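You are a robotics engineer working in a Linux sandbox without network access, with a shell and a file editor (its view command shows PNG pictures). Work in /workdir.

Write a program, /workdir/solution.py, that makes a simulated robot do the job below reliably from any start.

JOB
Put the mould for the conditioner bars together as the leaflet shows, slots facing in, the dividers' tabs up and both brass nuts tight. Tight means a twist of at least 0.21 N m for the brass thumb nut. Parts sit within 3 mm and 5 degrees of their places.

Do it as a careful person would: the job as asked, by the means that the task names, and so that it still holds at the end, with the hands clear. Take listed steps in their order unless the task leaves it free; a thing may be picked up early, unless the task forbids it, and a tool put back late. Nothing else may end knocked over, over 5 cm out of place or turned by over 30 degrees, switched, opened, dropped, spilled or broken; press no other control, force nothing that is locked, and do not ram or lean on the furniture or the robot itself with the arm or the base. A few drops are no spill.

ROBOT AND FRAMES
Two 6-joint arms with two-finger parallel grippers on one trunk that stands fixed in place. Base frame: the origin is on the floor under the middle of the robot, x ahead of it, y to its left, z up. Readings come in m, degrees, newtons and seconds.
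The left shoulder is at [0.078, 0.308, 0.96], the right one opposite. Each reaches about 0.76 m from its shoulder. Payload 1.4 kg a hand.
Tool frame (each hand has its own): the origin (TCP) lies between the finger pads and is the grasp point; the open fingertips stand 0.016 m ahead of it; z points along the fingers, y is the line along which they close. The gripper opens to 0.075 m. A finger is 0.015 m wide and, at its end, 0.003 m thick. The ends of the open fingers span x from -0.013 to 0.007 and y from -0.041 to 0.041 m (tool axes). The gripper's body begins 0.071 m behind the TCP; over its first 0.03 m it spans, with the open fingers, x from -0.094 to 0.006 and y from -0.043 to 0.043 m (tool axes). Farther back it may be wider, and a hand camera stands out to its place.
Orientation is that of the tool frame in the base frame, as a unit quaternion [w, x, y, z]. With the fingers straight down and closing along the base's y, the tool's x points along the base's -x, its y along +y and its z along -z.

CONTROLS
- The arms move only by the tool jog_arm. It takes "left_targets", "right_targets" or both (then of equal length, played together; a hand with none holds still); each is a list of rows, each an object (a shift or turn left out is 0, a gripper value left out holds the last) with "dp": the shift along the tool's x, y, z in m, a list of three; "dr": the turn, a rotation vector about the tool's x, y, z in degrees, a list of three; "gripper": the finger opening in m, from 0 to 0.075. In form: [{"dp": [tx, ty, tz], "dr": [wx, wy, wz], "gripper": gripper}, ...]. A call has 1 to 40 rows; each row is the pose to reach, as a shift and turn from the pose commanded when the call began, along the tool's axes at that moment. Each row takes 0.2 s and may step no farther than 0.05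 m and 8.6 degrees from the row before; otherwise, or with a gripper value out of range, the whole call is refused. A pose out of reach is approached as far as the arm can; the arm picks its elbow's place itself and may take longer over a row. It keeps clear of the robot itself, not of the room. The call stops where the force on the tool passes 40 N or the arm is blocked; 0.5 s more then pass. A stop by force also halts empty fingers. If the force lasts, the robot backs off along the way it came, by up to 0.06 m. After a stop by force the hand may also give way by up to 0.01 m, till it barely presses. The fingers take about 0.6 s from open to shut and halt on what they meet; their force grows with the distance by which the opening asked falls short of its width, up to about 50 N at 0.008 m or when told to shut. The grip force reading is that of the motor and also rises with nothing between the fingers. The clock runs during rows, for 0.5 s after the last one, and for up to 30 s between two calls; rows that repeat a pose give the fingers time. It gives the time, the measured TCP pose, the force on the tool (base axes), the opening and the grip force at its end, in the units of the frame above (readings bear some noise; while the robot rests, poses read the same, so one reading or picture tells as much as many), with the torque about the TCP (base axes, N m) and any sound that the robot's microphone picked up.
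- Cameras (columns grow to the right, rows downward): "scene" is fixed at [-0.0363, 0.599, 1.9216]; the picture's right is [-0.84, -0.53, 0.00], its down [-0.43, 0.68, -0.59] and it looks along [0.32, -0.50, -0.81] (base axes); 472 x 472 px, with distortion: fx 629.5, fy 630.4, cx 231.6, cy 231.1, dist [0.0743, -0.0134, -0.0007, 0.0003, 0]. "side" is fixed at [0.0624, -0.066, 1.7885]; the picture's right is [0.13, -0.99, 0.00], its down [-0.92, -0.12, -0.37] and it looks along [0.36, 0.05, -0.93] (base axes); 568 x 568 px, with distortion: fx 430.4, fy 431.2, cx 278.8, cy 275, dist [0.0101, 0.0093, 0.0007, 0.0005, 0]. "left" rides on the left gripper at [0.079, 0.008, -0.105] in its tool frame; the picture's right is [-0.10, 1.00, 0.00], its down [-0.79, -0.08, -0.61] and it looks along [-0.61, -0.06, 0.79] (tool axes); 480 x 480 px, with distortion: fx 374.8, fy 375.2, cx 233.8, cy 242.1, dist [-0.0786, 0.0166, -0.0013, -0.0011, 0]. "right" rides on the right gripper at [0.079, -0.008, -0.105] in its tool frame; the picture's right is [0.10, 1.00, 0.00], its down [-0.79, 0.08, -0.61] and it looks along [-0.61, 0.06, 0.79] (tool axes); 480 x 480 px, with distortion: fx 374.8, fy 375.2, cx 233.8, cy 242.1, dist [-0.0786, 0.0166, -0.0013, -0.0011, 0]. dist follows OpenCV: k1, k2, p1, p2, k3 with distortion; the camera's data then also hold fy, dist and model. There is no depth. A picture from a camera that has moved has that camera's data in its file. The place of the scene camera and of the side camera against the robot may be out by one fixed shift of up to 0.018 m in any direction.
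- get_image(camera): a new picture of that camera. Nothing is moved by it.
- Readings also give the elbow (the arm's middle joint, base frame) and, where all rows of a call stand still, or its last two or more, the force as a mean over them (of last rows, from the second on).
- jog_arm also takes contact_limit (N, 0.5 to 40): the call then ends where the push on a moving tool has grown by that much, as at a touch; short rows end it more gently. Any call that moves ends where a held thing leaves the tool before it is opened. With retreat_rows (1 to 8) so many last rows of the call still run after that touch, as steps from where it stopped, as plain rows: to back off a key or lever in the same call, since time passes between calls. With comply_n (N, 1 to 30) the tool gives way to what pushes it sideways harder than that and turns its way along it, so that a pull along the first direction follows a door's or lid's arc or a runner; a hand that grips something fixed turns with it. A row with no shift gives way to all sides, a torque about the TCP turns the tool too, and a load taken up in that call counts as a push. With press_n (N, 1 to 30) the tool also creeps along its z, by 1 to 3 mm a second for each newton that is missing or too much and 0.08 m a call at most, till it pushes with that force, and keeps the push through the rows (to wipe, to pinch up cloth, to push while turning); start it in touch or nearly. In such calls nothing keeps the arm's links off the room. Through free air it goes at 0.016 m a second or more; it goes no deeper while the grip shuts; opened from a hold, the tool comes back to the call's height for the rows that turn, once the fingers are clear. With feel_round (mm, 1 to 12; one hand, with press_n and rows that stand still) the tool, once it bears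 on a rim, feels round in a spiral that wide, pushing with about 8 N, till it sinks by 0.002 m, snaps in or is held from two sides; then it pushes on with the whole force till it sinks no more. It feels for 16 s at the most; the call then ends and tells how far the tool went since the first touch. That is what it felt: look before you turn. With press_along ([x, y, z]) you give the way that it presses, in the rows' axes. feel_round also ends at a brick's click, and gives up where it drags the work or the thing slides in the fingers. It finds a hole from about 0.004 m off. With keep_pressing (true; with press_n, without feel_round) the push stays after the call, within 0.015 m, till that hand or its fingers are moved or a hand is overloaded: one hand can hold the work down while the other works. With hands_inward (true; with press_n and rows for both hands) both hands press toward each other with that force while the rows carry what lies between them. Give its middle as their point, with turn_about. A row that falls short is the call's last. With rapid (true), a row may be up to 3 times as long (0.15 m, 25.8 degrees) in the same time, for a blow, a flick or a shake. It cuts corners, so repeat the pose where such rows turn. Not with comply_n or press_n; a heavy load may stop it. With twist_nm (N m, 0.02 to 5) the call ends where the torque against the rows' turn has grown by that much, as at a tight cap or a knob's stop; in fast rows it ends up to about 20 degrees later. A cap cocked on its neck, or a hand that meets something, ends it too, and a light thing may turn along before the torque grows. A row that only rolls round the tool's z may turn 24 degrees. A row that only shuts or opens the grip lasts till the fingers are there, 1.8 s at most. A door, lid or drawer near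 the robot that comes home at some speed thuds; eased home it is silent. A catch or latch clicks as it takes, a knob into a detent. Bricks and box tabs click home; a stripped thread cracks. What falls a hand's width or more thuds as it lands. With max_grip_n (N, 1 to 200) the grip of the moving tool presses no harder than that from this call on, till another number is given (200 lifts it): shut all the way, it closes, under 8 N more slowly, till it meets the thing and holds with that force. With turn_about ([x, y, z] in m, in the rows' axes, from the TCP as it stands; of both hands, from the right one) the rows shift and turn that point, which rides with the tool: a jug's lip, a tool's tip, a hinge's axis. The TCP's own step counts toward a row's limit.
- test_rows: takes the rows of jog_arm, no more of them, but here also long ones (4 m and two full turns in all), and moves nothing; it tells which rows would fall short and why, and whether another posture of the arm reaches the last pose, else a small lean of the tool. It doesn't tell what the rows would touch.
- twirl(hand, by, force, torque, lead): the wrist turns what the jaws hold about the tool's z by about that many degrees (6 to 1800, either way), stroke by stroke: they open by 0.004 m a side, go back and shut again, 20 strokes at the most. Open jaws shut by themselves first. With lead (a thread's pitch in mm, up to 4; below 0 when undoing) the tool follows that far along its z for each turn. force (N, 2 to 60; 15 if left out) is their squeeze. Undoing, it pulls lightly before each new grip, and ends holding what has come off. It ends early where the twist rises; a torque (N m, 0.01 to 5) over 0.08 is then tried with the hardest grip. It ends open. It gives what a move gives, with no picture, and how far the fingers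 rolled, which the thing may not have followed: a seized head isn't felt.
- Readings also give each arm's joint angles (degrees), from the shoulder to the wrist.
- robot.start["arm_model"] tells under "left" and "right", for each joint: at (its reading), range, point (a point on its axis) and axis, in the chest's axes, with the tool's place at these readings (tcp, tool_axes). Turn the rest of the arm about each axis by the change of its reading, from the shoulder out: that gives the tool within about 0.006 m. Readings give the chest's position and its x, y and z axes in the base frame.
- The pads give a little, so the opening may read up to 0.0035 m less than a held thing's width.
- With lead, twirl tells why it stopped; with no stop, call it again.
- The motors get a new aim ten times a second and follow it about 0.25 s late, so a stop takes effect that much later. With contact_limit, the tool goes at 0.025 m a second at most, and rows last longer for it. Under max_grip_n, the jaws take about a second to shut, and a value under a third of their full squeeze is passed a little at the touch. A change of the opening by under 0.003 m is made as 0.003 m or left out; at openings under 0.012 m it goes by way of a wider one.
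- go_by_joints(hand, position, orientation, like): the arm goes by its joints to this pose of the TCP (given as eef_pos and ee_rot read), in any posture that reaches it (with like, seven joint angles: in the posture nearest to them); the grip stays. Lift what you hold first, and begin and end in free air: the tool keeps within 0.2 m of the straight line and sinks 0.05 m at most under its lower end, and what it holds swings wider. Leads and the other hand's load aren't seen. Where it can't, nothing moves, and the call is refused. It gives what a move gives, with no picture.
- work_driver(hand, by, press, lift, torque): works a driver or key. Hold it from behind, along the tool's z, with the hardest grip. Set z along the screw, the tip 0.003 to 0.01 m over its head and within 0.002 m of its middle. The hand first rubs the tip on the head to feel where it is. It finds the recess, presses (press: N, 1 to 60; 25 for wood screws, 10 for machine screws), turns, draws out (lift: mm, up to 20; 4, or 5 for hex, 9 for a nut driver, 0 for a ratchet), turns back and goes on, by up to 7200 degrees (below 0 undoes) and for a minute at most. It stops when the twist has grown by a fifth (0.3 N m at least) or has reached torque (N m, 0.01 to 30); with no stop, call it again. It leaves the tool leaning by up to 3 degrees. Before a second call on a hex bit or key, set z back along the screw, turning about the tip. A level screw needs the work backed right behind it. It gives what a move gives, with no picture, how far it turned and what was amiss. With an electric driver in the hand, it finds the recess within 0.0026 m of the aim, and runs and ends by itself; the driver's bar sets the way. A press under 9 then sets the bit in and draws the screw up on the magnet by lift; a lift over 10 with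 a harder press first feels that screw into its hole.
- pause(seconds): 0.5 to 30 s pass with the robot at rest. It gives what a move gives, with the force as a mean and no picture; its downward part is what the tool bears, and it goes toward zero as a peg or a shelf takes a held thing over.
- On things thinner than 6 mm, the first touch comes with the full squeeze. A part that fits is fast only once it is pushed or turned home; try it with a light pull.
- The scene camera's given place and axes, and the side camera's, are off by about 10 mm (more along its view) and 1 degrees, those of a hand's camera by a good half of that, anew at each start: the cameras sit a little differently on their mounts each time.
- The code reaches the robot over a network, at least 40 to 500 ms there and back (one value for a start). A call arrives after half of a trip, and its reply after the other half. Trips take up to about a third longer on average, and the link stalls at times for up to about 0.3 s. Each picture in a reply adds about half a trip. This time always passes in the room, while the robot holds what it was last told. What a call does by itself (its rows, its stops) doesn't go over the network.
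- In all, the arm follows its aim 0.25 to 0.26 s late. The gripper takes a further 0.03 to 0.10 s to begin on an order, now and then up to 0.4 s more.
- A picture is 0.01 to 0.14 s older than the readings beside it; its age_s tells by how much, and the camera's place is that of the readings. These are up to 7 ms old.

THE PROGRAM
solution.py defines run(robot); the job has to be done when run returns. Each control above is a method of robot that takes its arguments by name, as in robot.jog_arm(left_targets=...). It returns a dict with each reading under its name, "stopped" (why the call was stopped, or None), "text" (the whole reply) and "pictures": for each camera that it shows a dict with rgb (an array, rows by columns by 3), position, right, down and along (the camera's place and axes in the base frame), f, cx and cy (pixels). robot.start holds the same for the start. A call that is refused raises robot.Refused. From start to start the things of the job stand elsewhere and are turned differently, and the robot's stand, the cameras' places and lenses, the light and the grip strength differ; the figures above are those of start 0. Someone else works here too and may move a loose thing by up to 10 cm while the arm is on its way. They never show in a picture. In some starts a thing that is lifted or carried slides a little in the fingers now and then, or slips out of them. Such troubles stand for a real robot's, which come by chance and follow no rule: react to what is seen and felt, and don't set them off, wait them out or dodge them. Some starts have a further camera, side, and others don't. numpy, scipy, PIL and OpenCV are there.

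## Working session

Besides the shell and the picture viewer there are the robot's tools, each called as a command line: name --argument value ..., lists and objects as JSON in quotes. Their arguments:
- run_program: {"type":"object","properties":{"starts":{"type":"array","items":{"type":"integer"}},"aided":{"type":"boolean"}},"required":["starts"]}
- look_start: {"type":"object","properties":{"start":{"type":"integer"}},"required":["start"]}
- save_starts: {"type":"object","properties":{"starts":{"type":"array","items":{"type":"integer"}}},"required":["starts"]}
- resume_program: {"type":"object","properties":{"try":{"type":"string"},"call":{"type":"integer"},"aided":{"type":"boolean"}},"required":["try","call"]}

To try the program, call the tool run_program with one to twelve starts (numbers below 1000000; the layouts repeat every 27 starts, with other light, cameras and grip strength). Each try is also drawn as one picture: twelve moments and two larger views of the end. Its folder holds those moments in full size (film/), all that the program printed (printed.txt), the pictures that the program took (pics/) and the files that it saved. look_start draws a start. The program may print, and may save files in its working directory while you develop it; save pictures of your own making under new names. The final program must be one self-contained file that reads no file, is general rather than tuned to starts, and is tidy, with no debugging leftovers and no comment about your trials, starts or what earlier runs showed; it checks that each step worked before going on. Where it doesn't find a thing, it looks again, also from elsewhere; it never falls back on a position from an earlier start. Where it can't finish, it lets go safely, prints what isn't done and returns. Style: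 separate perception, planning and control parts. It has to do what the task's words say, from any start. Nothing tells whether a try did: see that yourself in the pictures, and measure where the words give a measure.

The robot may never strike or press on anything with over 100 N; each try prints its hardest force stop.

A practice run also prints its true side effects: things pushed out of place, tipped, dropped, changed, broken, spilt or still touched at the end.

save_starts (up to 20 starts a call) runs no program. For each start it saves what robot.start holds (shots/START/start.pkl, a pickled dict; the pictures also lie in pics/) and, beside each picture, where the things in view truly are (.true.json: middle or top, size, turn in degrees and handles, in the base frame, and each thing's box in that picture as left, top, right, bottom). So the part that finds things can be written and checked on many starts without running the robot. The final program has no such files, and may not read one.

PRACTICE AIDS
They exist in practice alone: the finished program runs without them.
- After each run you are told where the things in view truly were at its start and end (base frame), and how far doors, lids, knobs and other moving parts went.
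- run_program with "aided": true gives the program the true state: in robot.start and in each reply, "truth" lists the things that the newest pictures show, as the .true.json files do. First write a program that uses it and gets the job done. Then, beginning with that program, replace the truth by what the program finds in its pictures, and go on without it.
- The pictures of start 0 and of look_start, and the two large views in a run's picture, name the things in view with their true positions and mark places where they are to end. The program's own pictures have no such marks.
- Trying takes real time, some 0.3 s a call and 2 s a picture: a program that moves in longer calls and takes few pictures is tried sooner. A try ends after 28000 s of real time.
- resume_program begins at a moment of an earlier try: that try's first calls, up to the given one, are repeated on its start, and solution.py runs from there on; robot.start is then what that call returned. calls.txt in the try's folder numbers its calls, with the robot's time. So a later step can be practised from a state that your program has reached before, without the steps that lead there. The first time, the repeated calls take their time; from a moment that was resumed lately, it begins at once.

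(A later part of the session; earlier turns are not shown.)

```bash
cd /workdir; mkdir -p v; python3 -c "
import cv2,numpy as np,scipy
print(cv2.__version__,np.__version__,scipy.__version__)
im=cv2.imread('shots/0/pics/000_side.png')
c=im[60:360,130:530]
cv2.imwrite('v/a.png',cv2.resize(c,None,fx=3.5,fy=3.5,interpolation=cv2.INTER_CUBIC))
c=im[65:215,240:430]
cv2.imwrite('v/b.png',cv2.resize(c,None,fx=7,fy=7,interpolation=cv2.INTER_CUBIC))
"
python3 - <<'E'
import json,glob,pickle
for s in range(27):
    st=pickle.load(open(f'/workdir/shots/{s}/start.pkl','rb'))
    t=json.load(open(f'/workdir/shots/{s}/pics/000_scene.true.json'))['things']
    print('--',s,list(st['pictures']),[st['pictures'][c]['rgb'].shape[:2] for c in st['pictures']],st['pictures']['scene']['position'],st['pictures']['scene']['f'], st['left_eef_pos'],st['right_eef_pos'],st['chest position'])
    print('   ',' | '.join(f"{x['name'][:6]} {x['centre'][0]:.3f} {x['centre'][1]:.3f} {x['foot_top_z'][0]:.3f} y{x['yaw']:.0f} t{x['tilt']}" for x in t))
E
```

```text
4.12.0 2.3.5 1.16.1
-- 0 ['scene', 'right', 'left', 'side'] [(472, 472), (480, 480), (480, 480), (568, 568)] [-0.0363  0.599   1.9216] 629.5 [0.2878, 0.4252, 1.0037] [0.2336, -0.4951, 0.9933] [-0.0, 0.0001, 0.9599]
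    mould  0.460 -0.151 0.740 y-167 t0 | slotte 0.622 0.123 0.748 y-91 t0 | end wa 0.572 -0.378 0.748 y-84 t0 | clamp  0.400 0.267 0.740 y50 t5 | slotte 0.582 0.182 0.748 y-84 t0 | end wa 0.580 -0.448 0.748 y-84 t0 | clamp  0.358 0.014 0.740 y75 t5 | pink d 0.424 -0.354 0.748 y-84 t0 | pink d 0.429 -0.404 0.748 y-84 t0 | pink d 0.435 -0.454 0.748 y-84 t0 | pink d 0.440 -0.504 0.748 y-84 t0 | pink d 0.446 -0.553 0.748 y-84 t0 | brass  0.511 0.023 0.748 y71 t0 | brass  0.446 0.071 0.748 y-125 t0 | parts  0.495 -0.447 0.740 y-84 t0 | folded 0.554 0.546 0.760 y-89 t0
-- 1 ['scene', 'right', 'left', 'side'] [(472, 472), (480, 480), (480, 480), (568, 568)] [0.8219 0.5994 1.3908] 476.6 [0.283, 0.4254, 0.9596] [0.2326, -0.4973, 0.9635] [-0.0001, 0.0002, 0.9601]
    mould  0.462 -0.118 0.740 y32 t0 | slotte 0.539 0.145 0.748 y-75 t0 | end wa 0.525 -0.385 0.748 y-97 t0 | clamp  0.388 0.042 0.748 y93 t0 | slotte 0.470 0.223 0.748 y-83 t0 | end wa 0.516 -0.455 0.748 y-97 t0 | clamp  0.346 0.132 0.748 y107 t0 | pink d 0.386 -0.327 0.748 y-97 t0 | pink d 0.380 -0.377 0.748 y-97 t0 | pink d 0.373 -0.427 0.748 y-97 t0 | pink d 0.367 -0.476 0.748 y-97 t0 | pink d 0.361 -0.526 0.748 y-97 t0 | brass  0.469 0.067 0.748 y112 t0 | brass  0.292 0.235 0.748 y-64 t0 | parts  0.433 -0.434 0.740 y-97 t0 | folded 0.504 0.596 0.760 y-89 t0
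-- 2 ['scene', 'right', 'left', 'side'] [(472, 472), (480, 480), (480, 480), (568, 568)] [0.3534 0.7186 1.4859] 484.6 [0.2696, 0.4516, 0.9615] [0.2555, -0.4739, 0.9629] [-0.0, -0.0001, 0.96]
    mould  0.548 -0.140 0.740 y-4 t0 | slotte 0.686 0.086 0.748 y96 t0 | end wa 0.647 -0.391 0.748 y-97 t0 | clamp  0.406 0.301 0.740 y-61 t0 | slotte 0.575 0.226 0.748 y91 t0 | end wa 0.639 -0.461 0.748 y-97 t0 | clamp  0.494 0.183 0.748 y-87 t0 | pink d 0.508 -0.334 0.748 y-97 t0 | pink d 0.502 -0.384 0.748 y-97 t0 | pink d 0.496 -0.433 0.748 y-97 t0 | pink d 0.490 -0.483 0.748 y-97 t0 | pink d 0.484 -0.533 0.748 y-97 t0 | brass  0.637 0.069 0.748 y137 t0 | brass  0.510 0.121 0.748 y91 t0 | parts  0.556 -0.441 0.740 y-97 t0 | folded 0.603 0.596 0.760 y-89 t0
-- 3 ['scene', 'right', 'left', 'side'] [(472, 472), (480, 480), (480, 480), (568, 568)] [0.3514 0.4648 1.7132] 496.2 [0.2792, 0.4354, 0.9595] [0.2413, -0.4886, 1.0266] [0.0001, -0.0, 0.96]
    mould  0.598 -0.169 0.740 y-102 t0 | slotte 0.663 0.175 0.748 y-86 t0 | end wa 0.636 -0.412 0.748 y-87 t0 | clamp  0.418 0.031 0.740 y100 t5 | slotte 0.598 0.170 0.748 y-86 t0 | end wa 0.639 -0.482 0.748 y-87 t0 | clamp  0.470 0.135 0.748 y90 t0 | pink d 0.489 -0.379 0.748 y-87 t0 | pink d 0.492 -0.429 0.748 y-87 t0 | pink d 0.494 -0.479 0.748 y-87 t0 | pink d 0.496 -0.529 0.748 y-87 t0 | pink d 0.499 -0.579 0.748 y-87 t0 | brass  0.555 0.257 0.748 y-98 t0 | brass  0.738 0.219 0.740 y21 t180 | folded 0.603 0.546 0.760 y-89 t0 | folded 0.620 0.551 0.736 y-91 t0
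-- 4 ['scene', 'right', 'left', 'side'] [(472, 472), (480, 480), (480, 480), (568, 568)] [0.1483 1.0381 1.6081] 630.7 [0.2541, 0.4679, 0.962] [0.2701, -0.4556, 0.9626] [-0.0001, -0.0002, 0.96]
    mould  0.618 -0.085 0.740 y167 t0 | slotte 0.738 0.255 0.748 y-81 t0 | end wa 0.664 -0.370 0.748 y-95 t0 | clamp  0.437 0.313 0.740 y13 t5 | slotte 0.662 0.167 0.748 y-95 t0 | end wa 0.658 -0.440 0.748 y-95 t0 | clamp  0.563 0.186 0.748 y-81 t0 | pink d 0.523 -0.317 0.748 y-95 t0 | pink d 0.519 -0.367 0.748 y-95 t0 | pink d 0.514 -0.416 0.748 y-95 t0 | pink d 0.509 -0.466 0.748 y-95 t0 | pink d 0.505 -0.516 0.748 y-95 t0 | brass  0.452 0.213 0.748 y38 t0 | brass  0.464 0.096 0.748 y7 t0 | parts  0.574 -0.422 0.740 y-95 t0
-- 5 ['scene', 'right', 'left', 'side'] [(472, 472), (480, 480), (480, 480), (568, 568)] [-0.1265  1.0126  2.091 ] 630.7 [0.3307, 0.2151, 0.9647] [0.2714, -0.4442, 0.9621] [-0.0001, 0.0001, 0.96]
    mould  0.462 -0.054 0.740 y-158 t0 | slotte 0.651 0.083 0.740 y79 t3 | end wa 0.565 -0.267 0.748 y-81 t0 | clamp  0.404 0.308 0.748 y-83 t0 | slotte 0.527 0.323 0.748 y-98 t0 | end wa 0.576 -0.336 0.748 y-81 t0 | clamp  0.366 0.224 0.740 y111 t5 | pink d 0.416 -0.250 0.748 y-81 t0 | pink d 0.424 -0.299 0.748 y-81 t0 | pink d 0.432 -0.349 0.748 y-81 t0 | pink d 0.440 -0.398 0.748 y-81 t0 | pink d 0.447 -0.447 0.748 y-81 t0 | brass  0.523 0.158 0.748 y-61 t0 | brass  0.453 0.265 0.748 y-131 t0 | parts  0.485 0.228 0.740 y-83 t0 | parts  0.491 -0.339 0.740 y-81 t0
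-- 6 ['scene', 'right', 'left', 'side'] [(472, 472), (480, 480), (480, 480), (568, 568)] [-0.0174 -0.8514  1.3684] 417.8 [0.2647, 0.0596, 0.9664] [0.3421, -0.1938, 0.965] [-0.0001, 0.0001, 0.9601]
    mould  0.556 -0.164 0.740 y-93 t0 | slotte 0.651 0.173 0.748 y102 t0 | end wa 0.600 -0.427 0.748 y-92 t0 | clamp  0.423 0.257 0.748 y83 t0 | slotte 0.548 0.135 0.748 y-90 t0 | end wa 0.599 -0.497 0.748 y-92 t0 | clamp  0.348 0.172 0.740 y-59 t5 | pink d 0.457 -0.383 0.748 y-92 t0 | pink d 0.455 -0.433 0.748 y-92 t0 | pink d 0.454 -0.483 0.748 y-92 t0 | pink d 0.453 -0.533 0.748 y-92 t0 | pink d 0.451 -0.583 0.748 y-92 t0 | brass  0.467 0.033 0.748 y-88 t0 | brass  0.474 0.181 0.748 y118 t0 | parts  0.498 0.136 0.740 y-90 t0 | parts  0.514 -0.485 0.740 y-92 t0
-- 7 ['scene', 'right', 'left', 'side'] [(472, 472), (480, 480), (480, 480), (568, 568)] [0.2071 0.6297 1.8942] 620.4 [0.3444, 0.196, 0.9648] [0.2689, -0.4548, 1.0093] [0.0002, -0.0, 0.9598]
    mould  0.611 -0.108 0.740 y-154 t0 | slotte 0.708 0.183 0.748 y-89 t0 | end wa 0.695 -0.366 0.748 y-96 t0 | clamp  0.451 0.281 0.740 y92 t5 | slotte 0.651 0.164 0.748 y79 t0 | end wa 0.687 -0.435 0.748 y-96 t0 | clamp  0.563 0.303 0.740 y-155 t5 | pink d 0.555 -0.310 0.748 y-96 t0 | pink d 0.550 -0.360 0.748 y-96 t0 | pink d 0.544 -0.410 0.748 y-96 t0 | pink d 0.539 -0.460 0.748 y-96 t0 | pink d 0.533 -0.509 0.748 y-96 t0 | brass  0.528 0.159 0.748 y-63 t0 | brass  0.748 0.118 0.748 y50 t0 | parts  0.593 0.180 0.740 y-89 t0 | parts  0.604 -0.416 0.740 y-96 t0
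-- 8 ['scene', 'right', 'left', 'side'] [(472, 472), (480, 480), (480, 480), (568, 568)] [0.1835 0.5369 1.6541] 394.7 [0.2424, 0.4843, 0.9614] [0.2798, -0.4427, 0.9898] [0.0001, 0.0, 0.9601]
    mould  0.562 -0.072 0.740 y23 t0 | slotte 0.664 0.336 0.748 y-87 t0 | end wa 0.644 -0.347 0.748 y-96 t0 | clamp  0.415 0.367 0.740 y48 t5 | slotte 0.607 0.233 0.748 y86 t0 | end wa 0.637 -0.417 0.748 y-96 t0 | clamp  0.515 0.248 0.748 y-5 t0 | pink d 0.504 -0.293 0.748 y-96 t0 | pink d 0.499 -0.343 0.748 y-96 t0 | pink d 0.494 -0.393 0.748 y-96 t0 | pink d 0.489 -0.442 0.748 y-96 t0 | pink d 0.484 -0.492 0.748 y-96 t0 | brass  0.446 0.238 0.748 y-12 t0 | brass  0.386 0.108 0.734 y-24 t70 | parts  0.554 -0.398 0.740 y-96 t0 | parts  0.548 0.247 0.740 y-92 t0
-- 9 ['scene', 'right', 'left', 'side'] [(472, 472), (480, 480), (480, 480), (568, 568)] [ 0.1908 -1.0024  1.8911] 603.0 [0.2881, 0.4184, 0.9912] [0.2269, -0.5034, 0.9629] [-0.0, -0.0, 0.96]
    mould  0.554 -0.221 0.740 y167 t0 | slotte 0.666 0.134 0.748 y-85 t0 | end wa 0.637 -0.507 0.748 y-96 t0 | clamp  0.390 0.204 0.740 y132 t5 | slotte 0.592 0.175 0.748 y100 t0 | end wa 0.630 -0.577 0.748 y-96 t0 | clamp  0.480 0.131 0.748 y-85 t0 | pink d 0.497 -0.453 0.748 y-96 t0 | pink d 0.492 -0.502 0.748 y-96 t0 | pink d 0.487 -0.552 0.748 y-96 t0 | pink d 0.482 -0.602 0.748 y-96 t0 | pink d 0.477 -0.652 0.748 y-96 t0 | brass  0.472 0.062 0.748 y-67 t0 | brass  0.483 0.185 0.748 y-4 t0 | parts  0.547 -0.558 0.740 y-96 t0 | folded 0.604 0.496 0.760 y-89 t0
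-- 10 ['scene', 'right', 'left', 'side'] [(472, 472), (480, 480), (480, 480), (568, 568)] [ 0.3423 -0.7299  1.4888] 453.1 [0.2942, 0.1535, 1.0273] [0.2751, -0.4412, 0.9621] [0.0001, -0.0, 0.96]
    mould  0.610 -0.068 0.740 y134 t0 | slotte 0.702 0.221 0.748 y-91 t0 | end wa 0.657 -0.299 0.748 y-87 t0 | clamp  0.508 0.374 0.740 y89 t15 | slotte 0.621 0.237 0.748 y87 t0 | end wa 0.660 -0.369 0.748 y-87 t0 | clamp  0.477 0.267 0.748 y82 t0 | pink d 0.510 -0.266 0.748 y-87 t0 | pink d 0.512 -0.316 0.748 y-87 t0 | pink d 0.515 -0.365 0.748 y-87 t0 | pink d 0.517 -0.415 0.748 y-87 t0 | pink d 0.519 -0.465 0.748 y-87 t0 | brass  0.414 0.180 0.734 y-95 t90 | brass  0.520 0.104 0.748 y79 t0 | parts  0.575 -0.363 0.740 y-87 t0 | parts  0.587 0.222 0.740 y-91 t0
-- 11 ['scene', 'right', 'left', 'side'] [(472, 472), (480, 480), (480, 480), (568, 568)] [0.1202 0.7117 1.8376] 621.8 [0.3025, 0.1431, 0.9648] [0.2678, -0.4504, 1.0082] [0.0, 0.0002, 0.96]
    mould  0.520 -0.077 0.740 y141 t0 | slotte 0.588 0.207 0.748 y-94 t0 | end wa 0.592 -0.302 0.748 y-88 t0 | clamp  0.452 0.324 0.748 y-42 t0 | slotte 0.523 0.212 0.748 y-94 t0 | end wa 0.595 -0.372 0.748 y-88 t0 | clamp  0.405 0.236 0.748 y-94 t0 | pink d 0.446 -0.268 0.748 y-88 t0 | pink d 0.448 -0.318 0.748 y-88 t0 | pink d 0.450 -0.368 0.748 y-88 t0 | pink d 0.451 -0.418 0.748 y-88 t0 | pink d 0.453 -0.468 0.748 y-88 t0 | brass  0.359 0.096 0.748 y-110 t0 | brass  0.474 0.130 0.748 y164 t0 | parts  0.473 0.215 0.740 y-94 t0 | parts  0.510 -0.366 0.740 y-88 t0
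-- 12 ['scene', 'right', 'left', 'side'] [(472, 472), (480, 480), (480, 480), (568, 568)] [0.4767 0.8332 1.3988] 410.1 [0.2865, 0.1694, 0.9883] [0.2903, -0.4169, 0.9621] [0.0, 0.0001, 0.96]
    mould  0.438 -0.019 0.740 y33 t0 | slotte 0.571 0.288 0.748 y-87 t0 | end wa 0.545 -0.283 0.748 y-99 t0 | clamp  0.370 0.419 0.740 y-57 t5 | slotte 0.396 0.283 0.748 y179 t0 | end wa 0.534 -0.352 0.748 y-99 t0 | clamp  0.412 0.200 0.748 y171 t0 | pink d 0.409 -0.220 0.748 y-99 t0 | pink d 0.401 -0.269 0.748 y-99 t0 | pink d 0.393 -0.319 0.748 y-99 t0 | pink d 0.385 -0.368 0.748 y-99 t0 | pink d 0.377 -0.417 0.748 y-99 t0 | brass  0.610 0.298 0.748 y98 t0 | brass  0.336 0.152 0.748 y-14 t0 | parts  0.452 -0.328 0.740 y-99 t0 | parts  0.456 0.281 0.740 y-87 t0
-- 13 ['scene', 'right', 'left', 'side'] [(472, 472), (480, 480), (480, 480), (568, 568)] [ 0.1199 -0.812   1.3944] 588.5 [0.3074, 0.128, 0.9908] [0.3048, -0.1297, 0.9651] [-0.0, 0.0001, 0.9601]
    mould  0.457 -0.065 0.740 y26 t0 | slotte 0.617 0.198 0.740 y-84 t95 | end wa 0.516 -0.316 0.748 y-77 t0 | clamp  0.401 0.330 0.748 y-100 t0 | slotte 0.470 0.227 0.748 y-94 t0 | end wa 0.532 -0.385 0.748 y-77 t0 | clamp  0.351 0.250 0.748 y-94 t0 | pink d 0.366 -0.309 0.748 y-77 t0 | pink d 0.377 -0.358 0.748 y-77 t0 | pink d 0.388 -0.407 0.748 y-77 t0 | pink d 0.399 -0.455 0.748 y-77 t0 | pink d 0.410 -0.504 0.748 y-77 t0 | brass  0.350 0.084 0.740 y-143 t0 | brass  0.512 0.134 0.748 y-148 t0 | parts  0.420 0.231 0.740 y-94 t0 | parts  0.447 -0.393 0.740 y-77 t0
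-- 14 ['scene', 'right', 'left', 'side'] [(472, 472), (480, 480), (480, 480), (568, 568)] [0.2466 0.4624 1.6671] 504.6 [0.2959, 0.4019, 0.9613] [0.2072, -0.5101, 0.9632] [0.0002, 0.0001, 0.9601]
    mould  0.518 -0.226 0.740 y-179 t0 | slotte 0.671 0.087 0.748 y107 t0 | end wa 0.633 -0.469 0.748 y-94 t0 | clamp  0.479 0.213 0.740 y67 t5 | slotte 0.396 0.132 0.748 y92 t90 | end wa 0.629 -0.539 0.748 y-94 t0 | clamp  0.428 -0.060 0.740 y11 t5 | pink d 0.491 -0.420 0.748 y-94 t0 | pink d 0.488 -0.470 0.748 y-94 t0 | pink d 0.485 -0.520 0.748 y-94 t0 | pink d 0.482 -0.570 0.748 y-94 t0 | pink d 0.479 -0.620 0.748 y-94 t0 | brass  0.557 -0.017 0.748 y147 t0 | brass  0.507 0.043 0.748 y150 t0 | folded 0.604 0.496 0.760 y-89 t0 | folded 0.621 0.501 0.736 y-91 t0
-- 15 ['scene', 'right', 'left', 'side'] [(472, 472), (480, 480), (480, 480), (568, 568)] [0.2227 0.9375 1.8072] 630.7 [0.2587, 0.4678, 0.9619] [0.2685, -0.4597, 0.9673] [-0.0003, -0.0, 0.9601]
    mould  0.577 -0.079 0.740 y91 t0 | slotte 0.723 0.224 0.748 y91 t0 | end wa 0.668 -0.326 0.748 y-91 t0 | clamp  0.520 0.343 0.740 y175 t5 | slotte 0.637 0.206 0.748 y-91 t0 | end wa 0.667 -0.396 0.748 y-91 t0 | clamp  0.500 0.131 0.748 y1 t0 | pink d 0.523 -0.285 0.748 y-91 t0 | pink d 0.523 -0.335 0.748 y-91 t0 | pink d 0.522 -0.385 0.748 y-91 t0 | pink d 0.522 -0.435 0.748 y-91 t0 | pink d 0.521 -0.485 0.748 y-91 t0 | brass  0.442 0.152 0.748 y-135 t0 | brass  0.588 0.138 0.748 y-19 t0 | parts  0.582 -0.385 0.740 y-91 t0
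-- 16 ['scene', 'right', 'left', 'side'] [(472, 472), (480, 480), (480, 480), (568, 568)] [0.625  0.5553 1.652 ] 398.1 [0.2414, 0.4864, 0.961] [0.2783, -0.4354, 0.9613] [-0.0, 0.0001, 0.96]
    mould  0.521 -0.027 0.740 y-175 t0 | slotte 0.627 0.363 0.748 y-110 t0 | end wa 0.605 -0.276 0.748 y-92 t0 | clamp  0.379 0.146 0.740 y163 t5 | slotte 0.542 0.264 0.748 y-85 t0 | end wa 0.603 -0.346 0.748 y-92 t0 | clamp  0.485 0.255 0.748 y-159 t0 | pink d 0.461 -0.232 0.748 y-92 t0 | pink d 0.460 -0.282 0.748 y-92 t0 | pink d 0.459 -0.332 0.748 y-92 t0 | pink d 0.457 -0.382 0.748 y-92 t0 | pink d 0.456 -0.432 0.748 y-92 t0 | brass  0.343 0.319 0.748 y-25 t0 | brass  0.475 0.134 0.748 y-50 t0 | parts  0.519 -0.334 0.740 y-92 t0 | parts  0.492 0.260 0.740 y-85 t0
-- 17 ['scene', 'right', 'left', 'side'] [(472, 472), (480, 480), (480, 480), (568, 568)] [ 0.0949 -0.8007  1.3763] 545.2 [0.2867, 0.4235, 0.9628] [0.3341, -0.2085, 0.9867] [-0.0, 0.0, 0.9598]
    mould  0.508 -0.166 0.740 y-154 t0 | slotte 0.613 0.154 0.748 y-91 t0 | end wa 0.571 -0.384 0.748 y-91 t0 | clamp  0.350 0.084 0.748 y24 t0 | slotte 0.537 0.245 0.748 y88 t0 | end wa 0.571 -0.454 0.748 y-91 t0 | clamp  0.453 0.122 0.748 y17 t0 | pink d 0.427 -0.343 0.748 y-91 t0 | pink d 0.426 -0.393 0.748 y-91 t0 | pink d 0.426 -0.443 0.748 y-91 t0 | pink d 0.425 -0.493 0.748 y-91 t0 | pink d 0.425 -0.543 0.748 y-91 t0 | brass  0.661 0.056 0.734 y12 t53 | brass  0.693 0.157 0.740 y-13 t180 | folded 0.554 0.546 0.760 y-89 t0 | folded 0.571 0.551 0.736 y-91 t0
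-- 18 ['scene', 'right', 'left', 'side'] [(472, 472), (480, 480), (480, 480), (568, 568)] [-0.3126  0.8181  2.2038] 630.7 [0.2773, 0.1876, 1.0249] [0.2856, -0.4275, 0.9963] [0.0, 0.0, 0.9602]
    mould  0.555 -0.012 0.740 y161 t0 | slotte 0.671 0.367 0.748 y-87 t0 | end wa 0.639 -0.308 0.748 y-100 t0 | clamp  0.481 0.414 0.740 y-106 t15 | slotte 0.595 0.275 0.748 y-90 t0 | end wa 0.627 -0.377 0.748 y-100 t0 | clamp  0.384 0.281 0.740 y-155 t5 | pink d 0.503 -0.244 0.748 y-100 t0 | pink d 0.494 -0.293 0.748 y-100 t0 | pink d 0.486 -0.342 0.748 y-100 t0 | pink d 0.477 -0.392 0.748 y-100 t0 | pink d 0.469 -0.441 0.748 y-100 t0 | brass  0.437 0.123 0.734 y177 t90 | brass  0.505 0.169 0.748 y22 t0 | parts  0.545 -0.353 0.740 y-100 t0 | parts  0.545 0.275 0.740 y-90 t0
-- 19 ['scene', 'right', 'left', 'side'] [(472, 472), (480, 480), (480, 480), (568, 568)] [0.3255 0.4447 1.633 ] 421.5 [0.3181, 0.0937, 0.9659] [0.2434, -0.4895, 0.9621] [-0.0, 0.0001, 0.96]
    mould  0.524 -0.166 0.740 y144 t0 | slotte 0.663 0.210 0.748 y-73 t0 | end wa 0.632 -0.399 0.748 y-84 t0 | clamp  0.410 0.267 0.740 y-82 t5 | slotte 0.560 0.195 0.748 y89 t0 | end wa 0.639 -0.469 0.748 y-84 t0 | clamp  0.419 0.144 0.748 y-123 t0 | pink d 0.483 -0.375 0.748 y-84 t0 | pink d 0.488 -0.425 0.748 y-84 t0 | pink d 0.494 -0.474 0.748 y-84 t0 | pink d 0.499 -0.524 0.748 y-84 t0 | pink d 0.504 -0.574 0.748 y-84 t0 | brass  0.469 0.047 0.748 y143 t0 | brass  0.496 0.264 0.748 y43 t0 | parts  0.547 0.138 0.740 y-87 t0 | parts  0.553 -0.468 0.740 y-84 t0
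-- 20 ['scene', 'right', 'left', 'side'] [(472, 472), (480, 480), (480, 480), (568, 568)] [ 0.5675 -0.7143  1.4739] 469.1 [0.3383, 0.2013, 0.9648] [0.3169, -0.0982, 0.9653] [0.0, -0.0001, 0.9599]
    mould  0.465 -0.021 0.740 y83 t0 | slotte 0.626 0.385 0.748 y95 t0 | end wa 0.563 -0.256 0.748 y-85 t0 | clamp  0.466 0.398 0.748 y70 t0 | slotte 0.580 0.366 0.748 y98 t0 | end wa 0.569 -0.325 0.748 y-85 t0 | clamp  0.352 0.297 0.740 y143 t5 | pink d 0.415 -0.229 0.748 y-85 t0 | pink d 0.419 -0.278 0.748 y-85 t0 | pink d 0.424 -0.328 0.748 y-85 t0 | pink d 0.428 -0.378 0.748 y-85 t0 | pink d 0.433 -0.428 0.748 y-85 t0 | brass  0.357 0.162 0.732 y-71 t56 | brass  0.424 0.173 0.748 y24 t0 | parts  0.509 0.304 0.740 y-85 t0 | parts  0.483 -0.323 0.740 y-85 t0
-- 21 ['scene', 'right', 'left', 'side'] [(472, 472), (480, 480), (480, 480), (568, 568)] [0.3038 0.5499 1.6514] 504.1 [0.2723, 0.4425, 0.9617] [0.2506, -0.4808, 1.0001] [0.0002, -0.0001, 0.9598]
    mould  0.510 -0.174 0.740 y80 t0 | slotte 0.605 0.181 0.748 y-101 t0 | end wa 0.630 -0.450 0.748 y-93 t0 | clamp  0.404 0.262 0.740 y-37 t5 | slotte 0.668 0.128 0.748 y-93 t0 | end wa 0.626 -0.520 0.748 y-93 t0 | clamp  0.413 0.129 0.748 y-116 t0 | pink d 0.487 -0.403 0.748 y-93 t0 | pink d 0.485 -0.453 0.748 y-93 t0 | pink d 0.482 -0.503 0.748 y-93 t0 | pink d 0.480 -0.553 0.748 y-93 t0 | pink d 0.477 -0.603 0.748 y-93 t0 | brass  0.530 0.215 0.748 y98 t0 | brass  0.529 0.077 0.748 y98 t0 | parts  0.542 -0.506 0.740 y-93 t0 | folded 0.604 0.546 0.760 y-89 t0
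-- 22 ['scene', 'right', 'left', 'side'] [(472, 472), (480, 480), (480, 480), (568, 568)] [ 0.2776 -0.6303  1.6143] 478.7 [0.3491, 0.1826, 0.9646] [0.2706, -0.4557, 0.962] [-0.0, -0.0001, 0.96]
    mould  0.567 -0.087 0.740 y151 t0 | slotte 0.733 0.284 0.748 y74 t0 | end wa 0.665 -0.331 0.748 y-85 t0 | clamp  0.491 0.331 0.740 y1 t5 | slotte 0.636 0.207 0.748 y-88 t0 | end wa 0.671 -0.401 0.748 y-85 t0 | clamp  0.515 0.218 0.748 y-88 t0 | pink d 0.517 -0.304 0.748 y-85 t0 | pink d 0.521 -0.354 0.748 y-85 t0 | pink d 0.526 -0.404 0.748 y-85 t0 | pink d 0.530 -0.454 0.748 y-85 t0 | pink d 0.535 -0.503 0.748 y-85 t0 | brass  0.439 0.152 0.748 y-61 t0 | brass  0.416 0.084 0.736 y91 t90 | parts  0.586 0.205 0.740 y-88 t0 | parts  0.585 -0.398 0.740 y-85 t0
-- 23 ['scene', 'right', 'left', 'side'] [(472, 472), (480, 480), (480, 480), (568, 568)] [0.2524 0.7954 1.8917] 619.4 [0.3252, 0.2263, 0.985] [0.2863, -0.4225, 0.9601] [-0.0002, -0.0001, 0.9601]
    mould  0.506 0.015 0.740 y-178 t0 | slotte 0.676 0.259 0.748 y71 t0 | end wa 0.627 -0.270 0.748 y-91 t0 | clamp  0.505 0.385 0.748 y55 t0 | slotte 0.584 0.358 0.748 y91 t0 | end wa 0.625 -0.340 0.748 y-91 t0 | clamp  0.414 0.282 0.740 y72 t5 | pink d 0.483 -0.227 0.748 y-91 t0 | pink d 0.482 -0.277 0.748 y-91 t0 | pink d 0.481 -0.327 0.748 y-91 t0 | pink d 0.479 -0.377 0.748 y-91 t0 | pink d 0.478 -0.427 0.748 y-91 t0 | brass  0.365 0.142 0.740 y-57 t180 | brass  0.495 0.179 0.748 y-36 t0 | parts  0.558 0.285 0.740 y-91 t0 | parts  0.541 -0.328 0.740 y-91 t0
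-- 24 ['scene', 'right', 'left', 'side'] [(472, 472), (480, 480), (480, 480), (568, 568)] [ 0.1167 -0.9291  1.8591] 621.5 [0.3188, 0.0908, 0.9659] [0.2295, -0.4977, 0.9873] [0.0002, -0.0001, 0.96]
    mould  0.470 -0.183 0.740 y38 t0 | slotte 0.606 0.124 0.748 y-96 t0 | end wa 0.598 -0.414 0.748 y-90 t0 | clamp  0.371 0.256 0.740 y91 t18 | slotte 0.525 0.112 0.748 y-89 t0 | end wa 0.598 -0.484 0.748 y-90 t0 | clamp  0.405 0.125 0.748 y-89 t0 | pink d 0.453 -0.375 0.748 y-90 t0 | pink d 0.453 -0.425 0.748 y-90 t0 | pink d 0.453 -0.475 0.748 y-90 t0 | pink d 0.453 -0.525 0.748 y-90 t0 | pink d 0.453 -0.575 0.748 y-90 t0 | brass  0.363 -0.020 0.748 y174 t0 | brass  0.335 0.075 0.748 y145 t0 | parts  0.475 0.111 0.740 y-89 t0 | parts  0.513 -0.475 0.740 y-90 t0
-- 25 ['scene', 'right', 'left', 'side'] [(472, 472), (480, 480), (480, 480), (568, 568)] [0.8455 0.7086 1.3695] 419.8 [0.3159, 0.2402, 1.0185] [0.283, -0.4316, 0.9607] [-0.0, -0.0001, 0.96]
    mould  0.610 -0.008 0.740 y-27 t0 | slotte 0.744 0.262 0.748 y84 t0 | end wa 0.665 -0.276 0.748 y-93 t0 | clamp  0.551 0.177 0.748 y-103 t0 | slotte 0.648 0.279 0.748 y-87 t0 | end wa 0.661 -0.346 0.748 y-93 t0 | clamp  0.430 0.243 0.740 y3 t16 | pink d 0.522 -0.228 0.748 y-93 t0 | pink d 0.519 -0.278 0.748 y-93 t0 | pink d 0.517 -0.328 0.748 y-93 t0 | pink d 0.514 -0.378 0.748 y-93 t0 | pink d 0.511 -0.428 0.748 y-93 t0 | brass  0.523 0.424 0.734 y21 t90 | brass  0.550 0.272 0.748 y-1 t0 | parts  0.577 -0.331 0.740 y-93 t0 | parts  0.598 0.276 0.740 y-87 t0
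-- 26 ['scene', 'right', 'left', 'side'] [(472, 472), (480, 480), (480, 480), (568, 568)] [ 0.4972 -0.6096  1.6426] 408.9 [0.2709, 0.0279, 0.9669] [0.2244, -0.4997, 0.9629] [0.0, 0.0001, 0.96]
    mould  0.444 -0.205 0.740 y0 t0 | slotte 0.568 0.180 0.748 y-79 t0 | end wa 0.512 -0.369 0.748 y-87 t0 | clamp  0.371 0.251 0.740 y12 t5 | slotte 0.471 0.205 0.748 y96 t0 | end wa 0.516 -0.439 0.748 y-87 t0 | clamp  0.357 0.134 0.748 y-86 t0 | pink d 0.365 -0.337 0.748 y-87 t0 | pink d 0.368 -0.387 0.748 y-87 t0 | pink d 0.370 -0.437 0.748 y-87 t0 | pink d 0.373 -0.487 0.748 y-87 t0 | pink d 0.376 -0.537 0.748 y-87 t0 | brass  0.273 -0.016 0.733 y-129 t62 | brass  0.432 0.001 0.748 y-42 t0 | parts  0.428 0.125 0.740 y-86 t0 | parts  0.430 -0.434 0.740 y-87 t0
```

View /workdir/v/a.png

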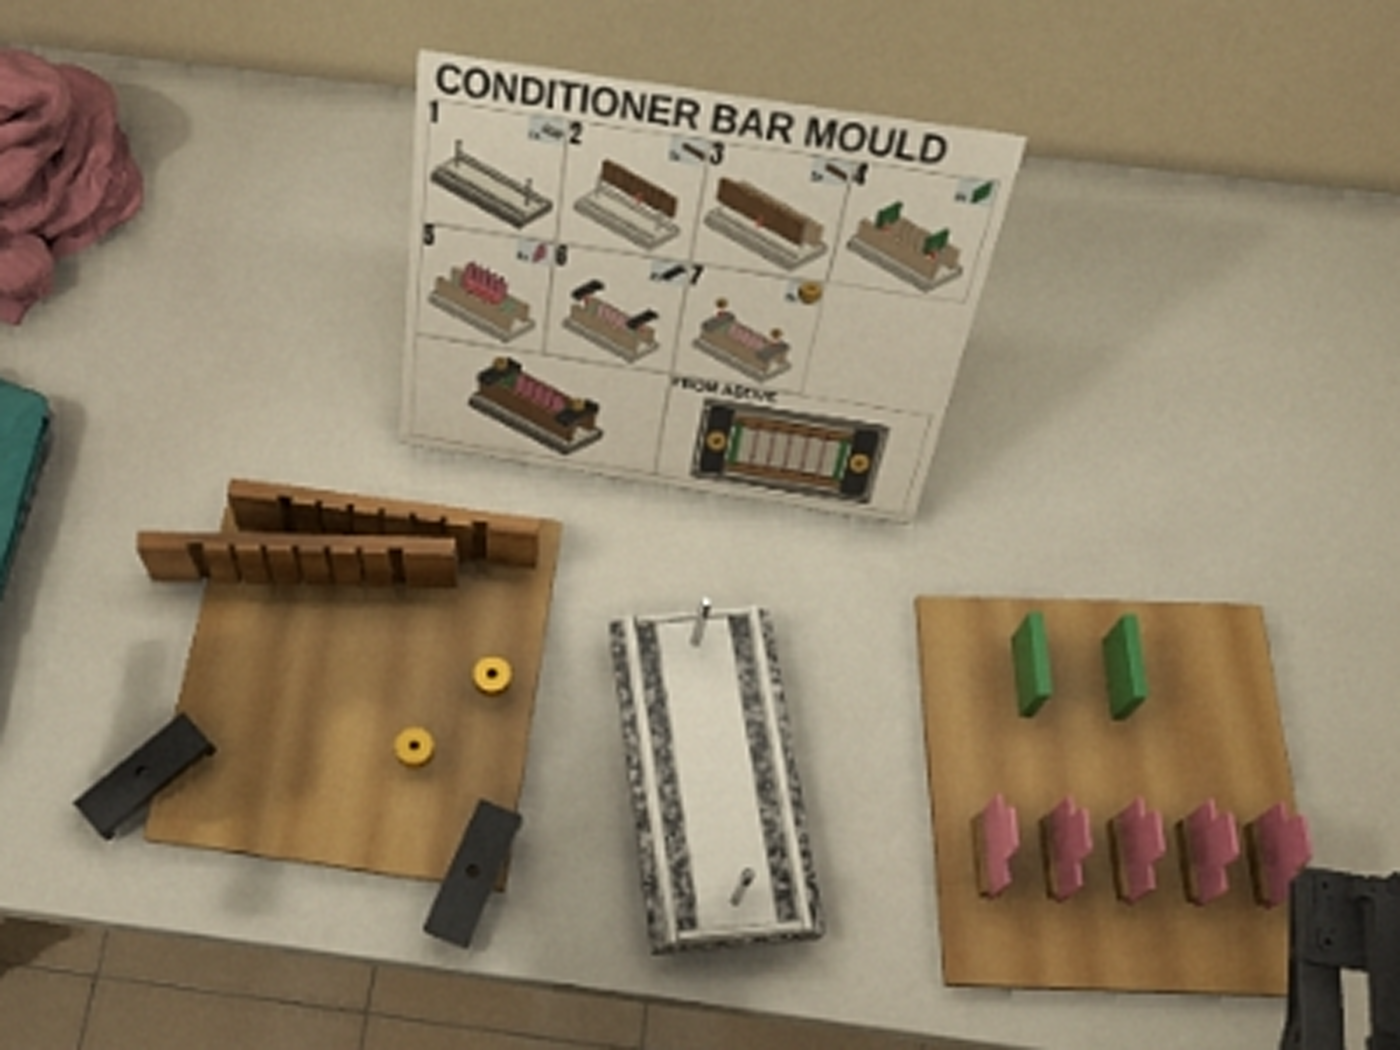

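View /workdir/v/b.png

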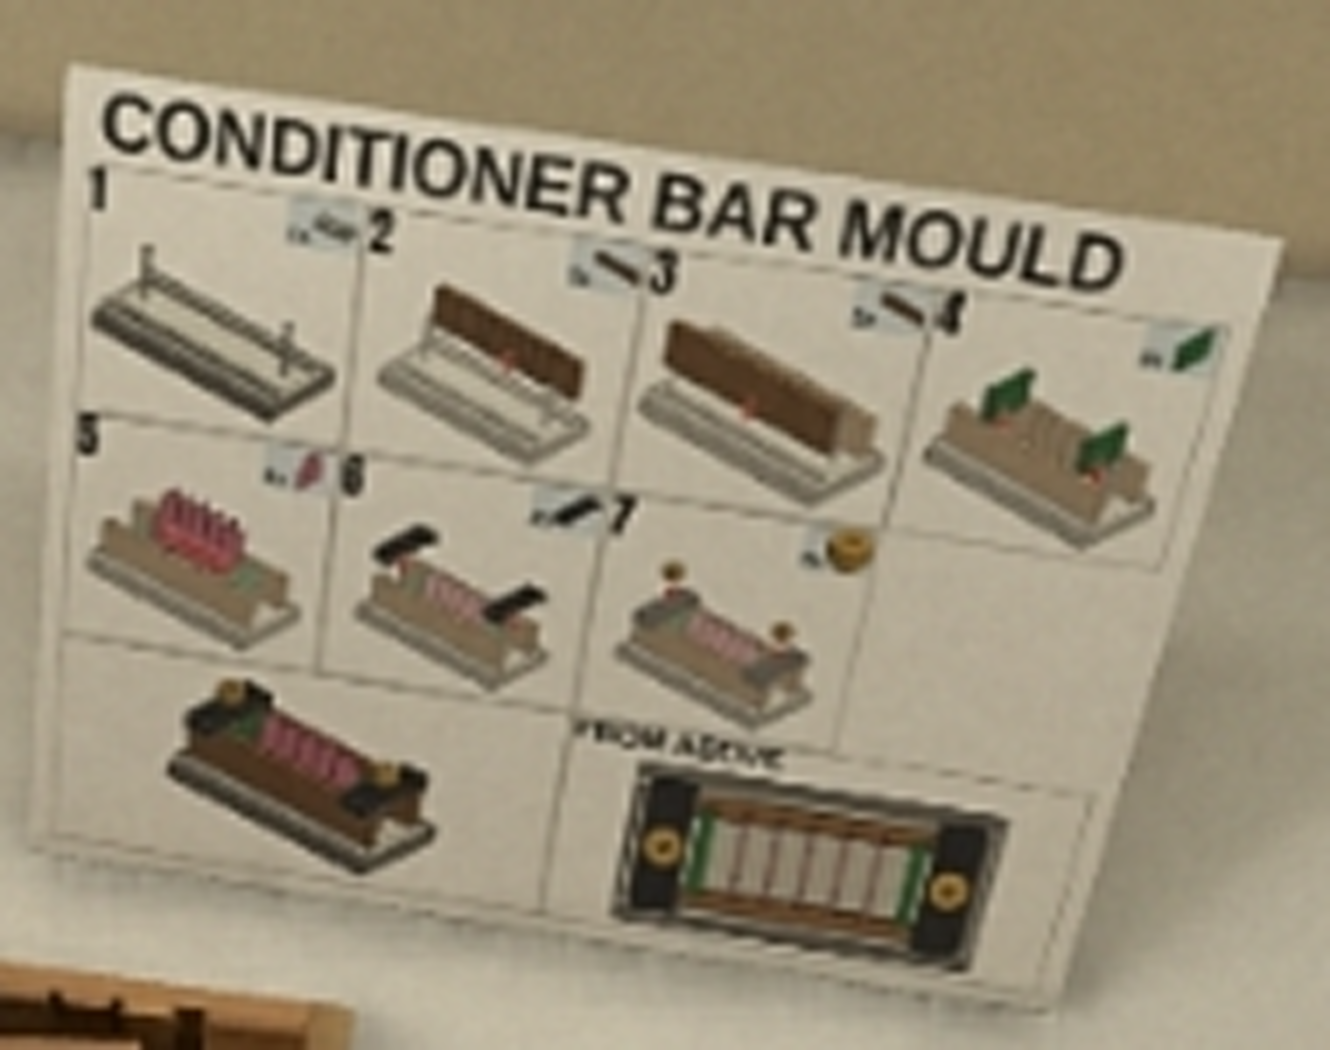

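```bash
cd /workdir; python3 - <<'E'
import cv2,numpy as np,pickle
def topview(p,z=0.75,x0=0.2,x1=0.9,y0=-0.7,y1=0.6,res=0.0025):
    xs=np.arange(x1,x0,-res);ys=np.arange(y1,y0,-res)
    X,Y=np.meshgrid(xs,ys,indexing='ij')
    P=np.stack([X,Y,np.full_like(X,z)],-1)-p['position']
    x=P@p['right']/(P@p['along']);y=P@p['down']/(P@p['along'])
    k1,k2,p1,p2,k3=p['dist'];r=x*x+y*y;g=1+k1*r+k2*r*r
    u=p['f']*(x*g+2*p1*x*y+p2*(r+2*x*x))+p['cx'];v=p['fy']*(y*g+p1*(r+2*y*y)+2*p2*x*y)+p['cy']
    return cv2.remap(p['rgb'],u.astype('f4'),v.astype('f4'),cv2.INTER_LINEAR)[...,::-1].copy()
ims=[]
for s in range(27):
    st=pickle.load(open(f'shots/{s}/start.pkl','rb'))
    im=topview(st['pictures']['side']);cv2.putText(im,str(s),(5,25),0,0.9,(0,0,255),2);ims.append(im)
for k,(a,b) in enumerate([(0,15),(15,27)]):
    cv2.imwrite(f'v/m{k}.png',np.vstack([np.hstack(ims[i:i+3]) for i in range(a,b,3)]))
E
```

```text
(no output)
```

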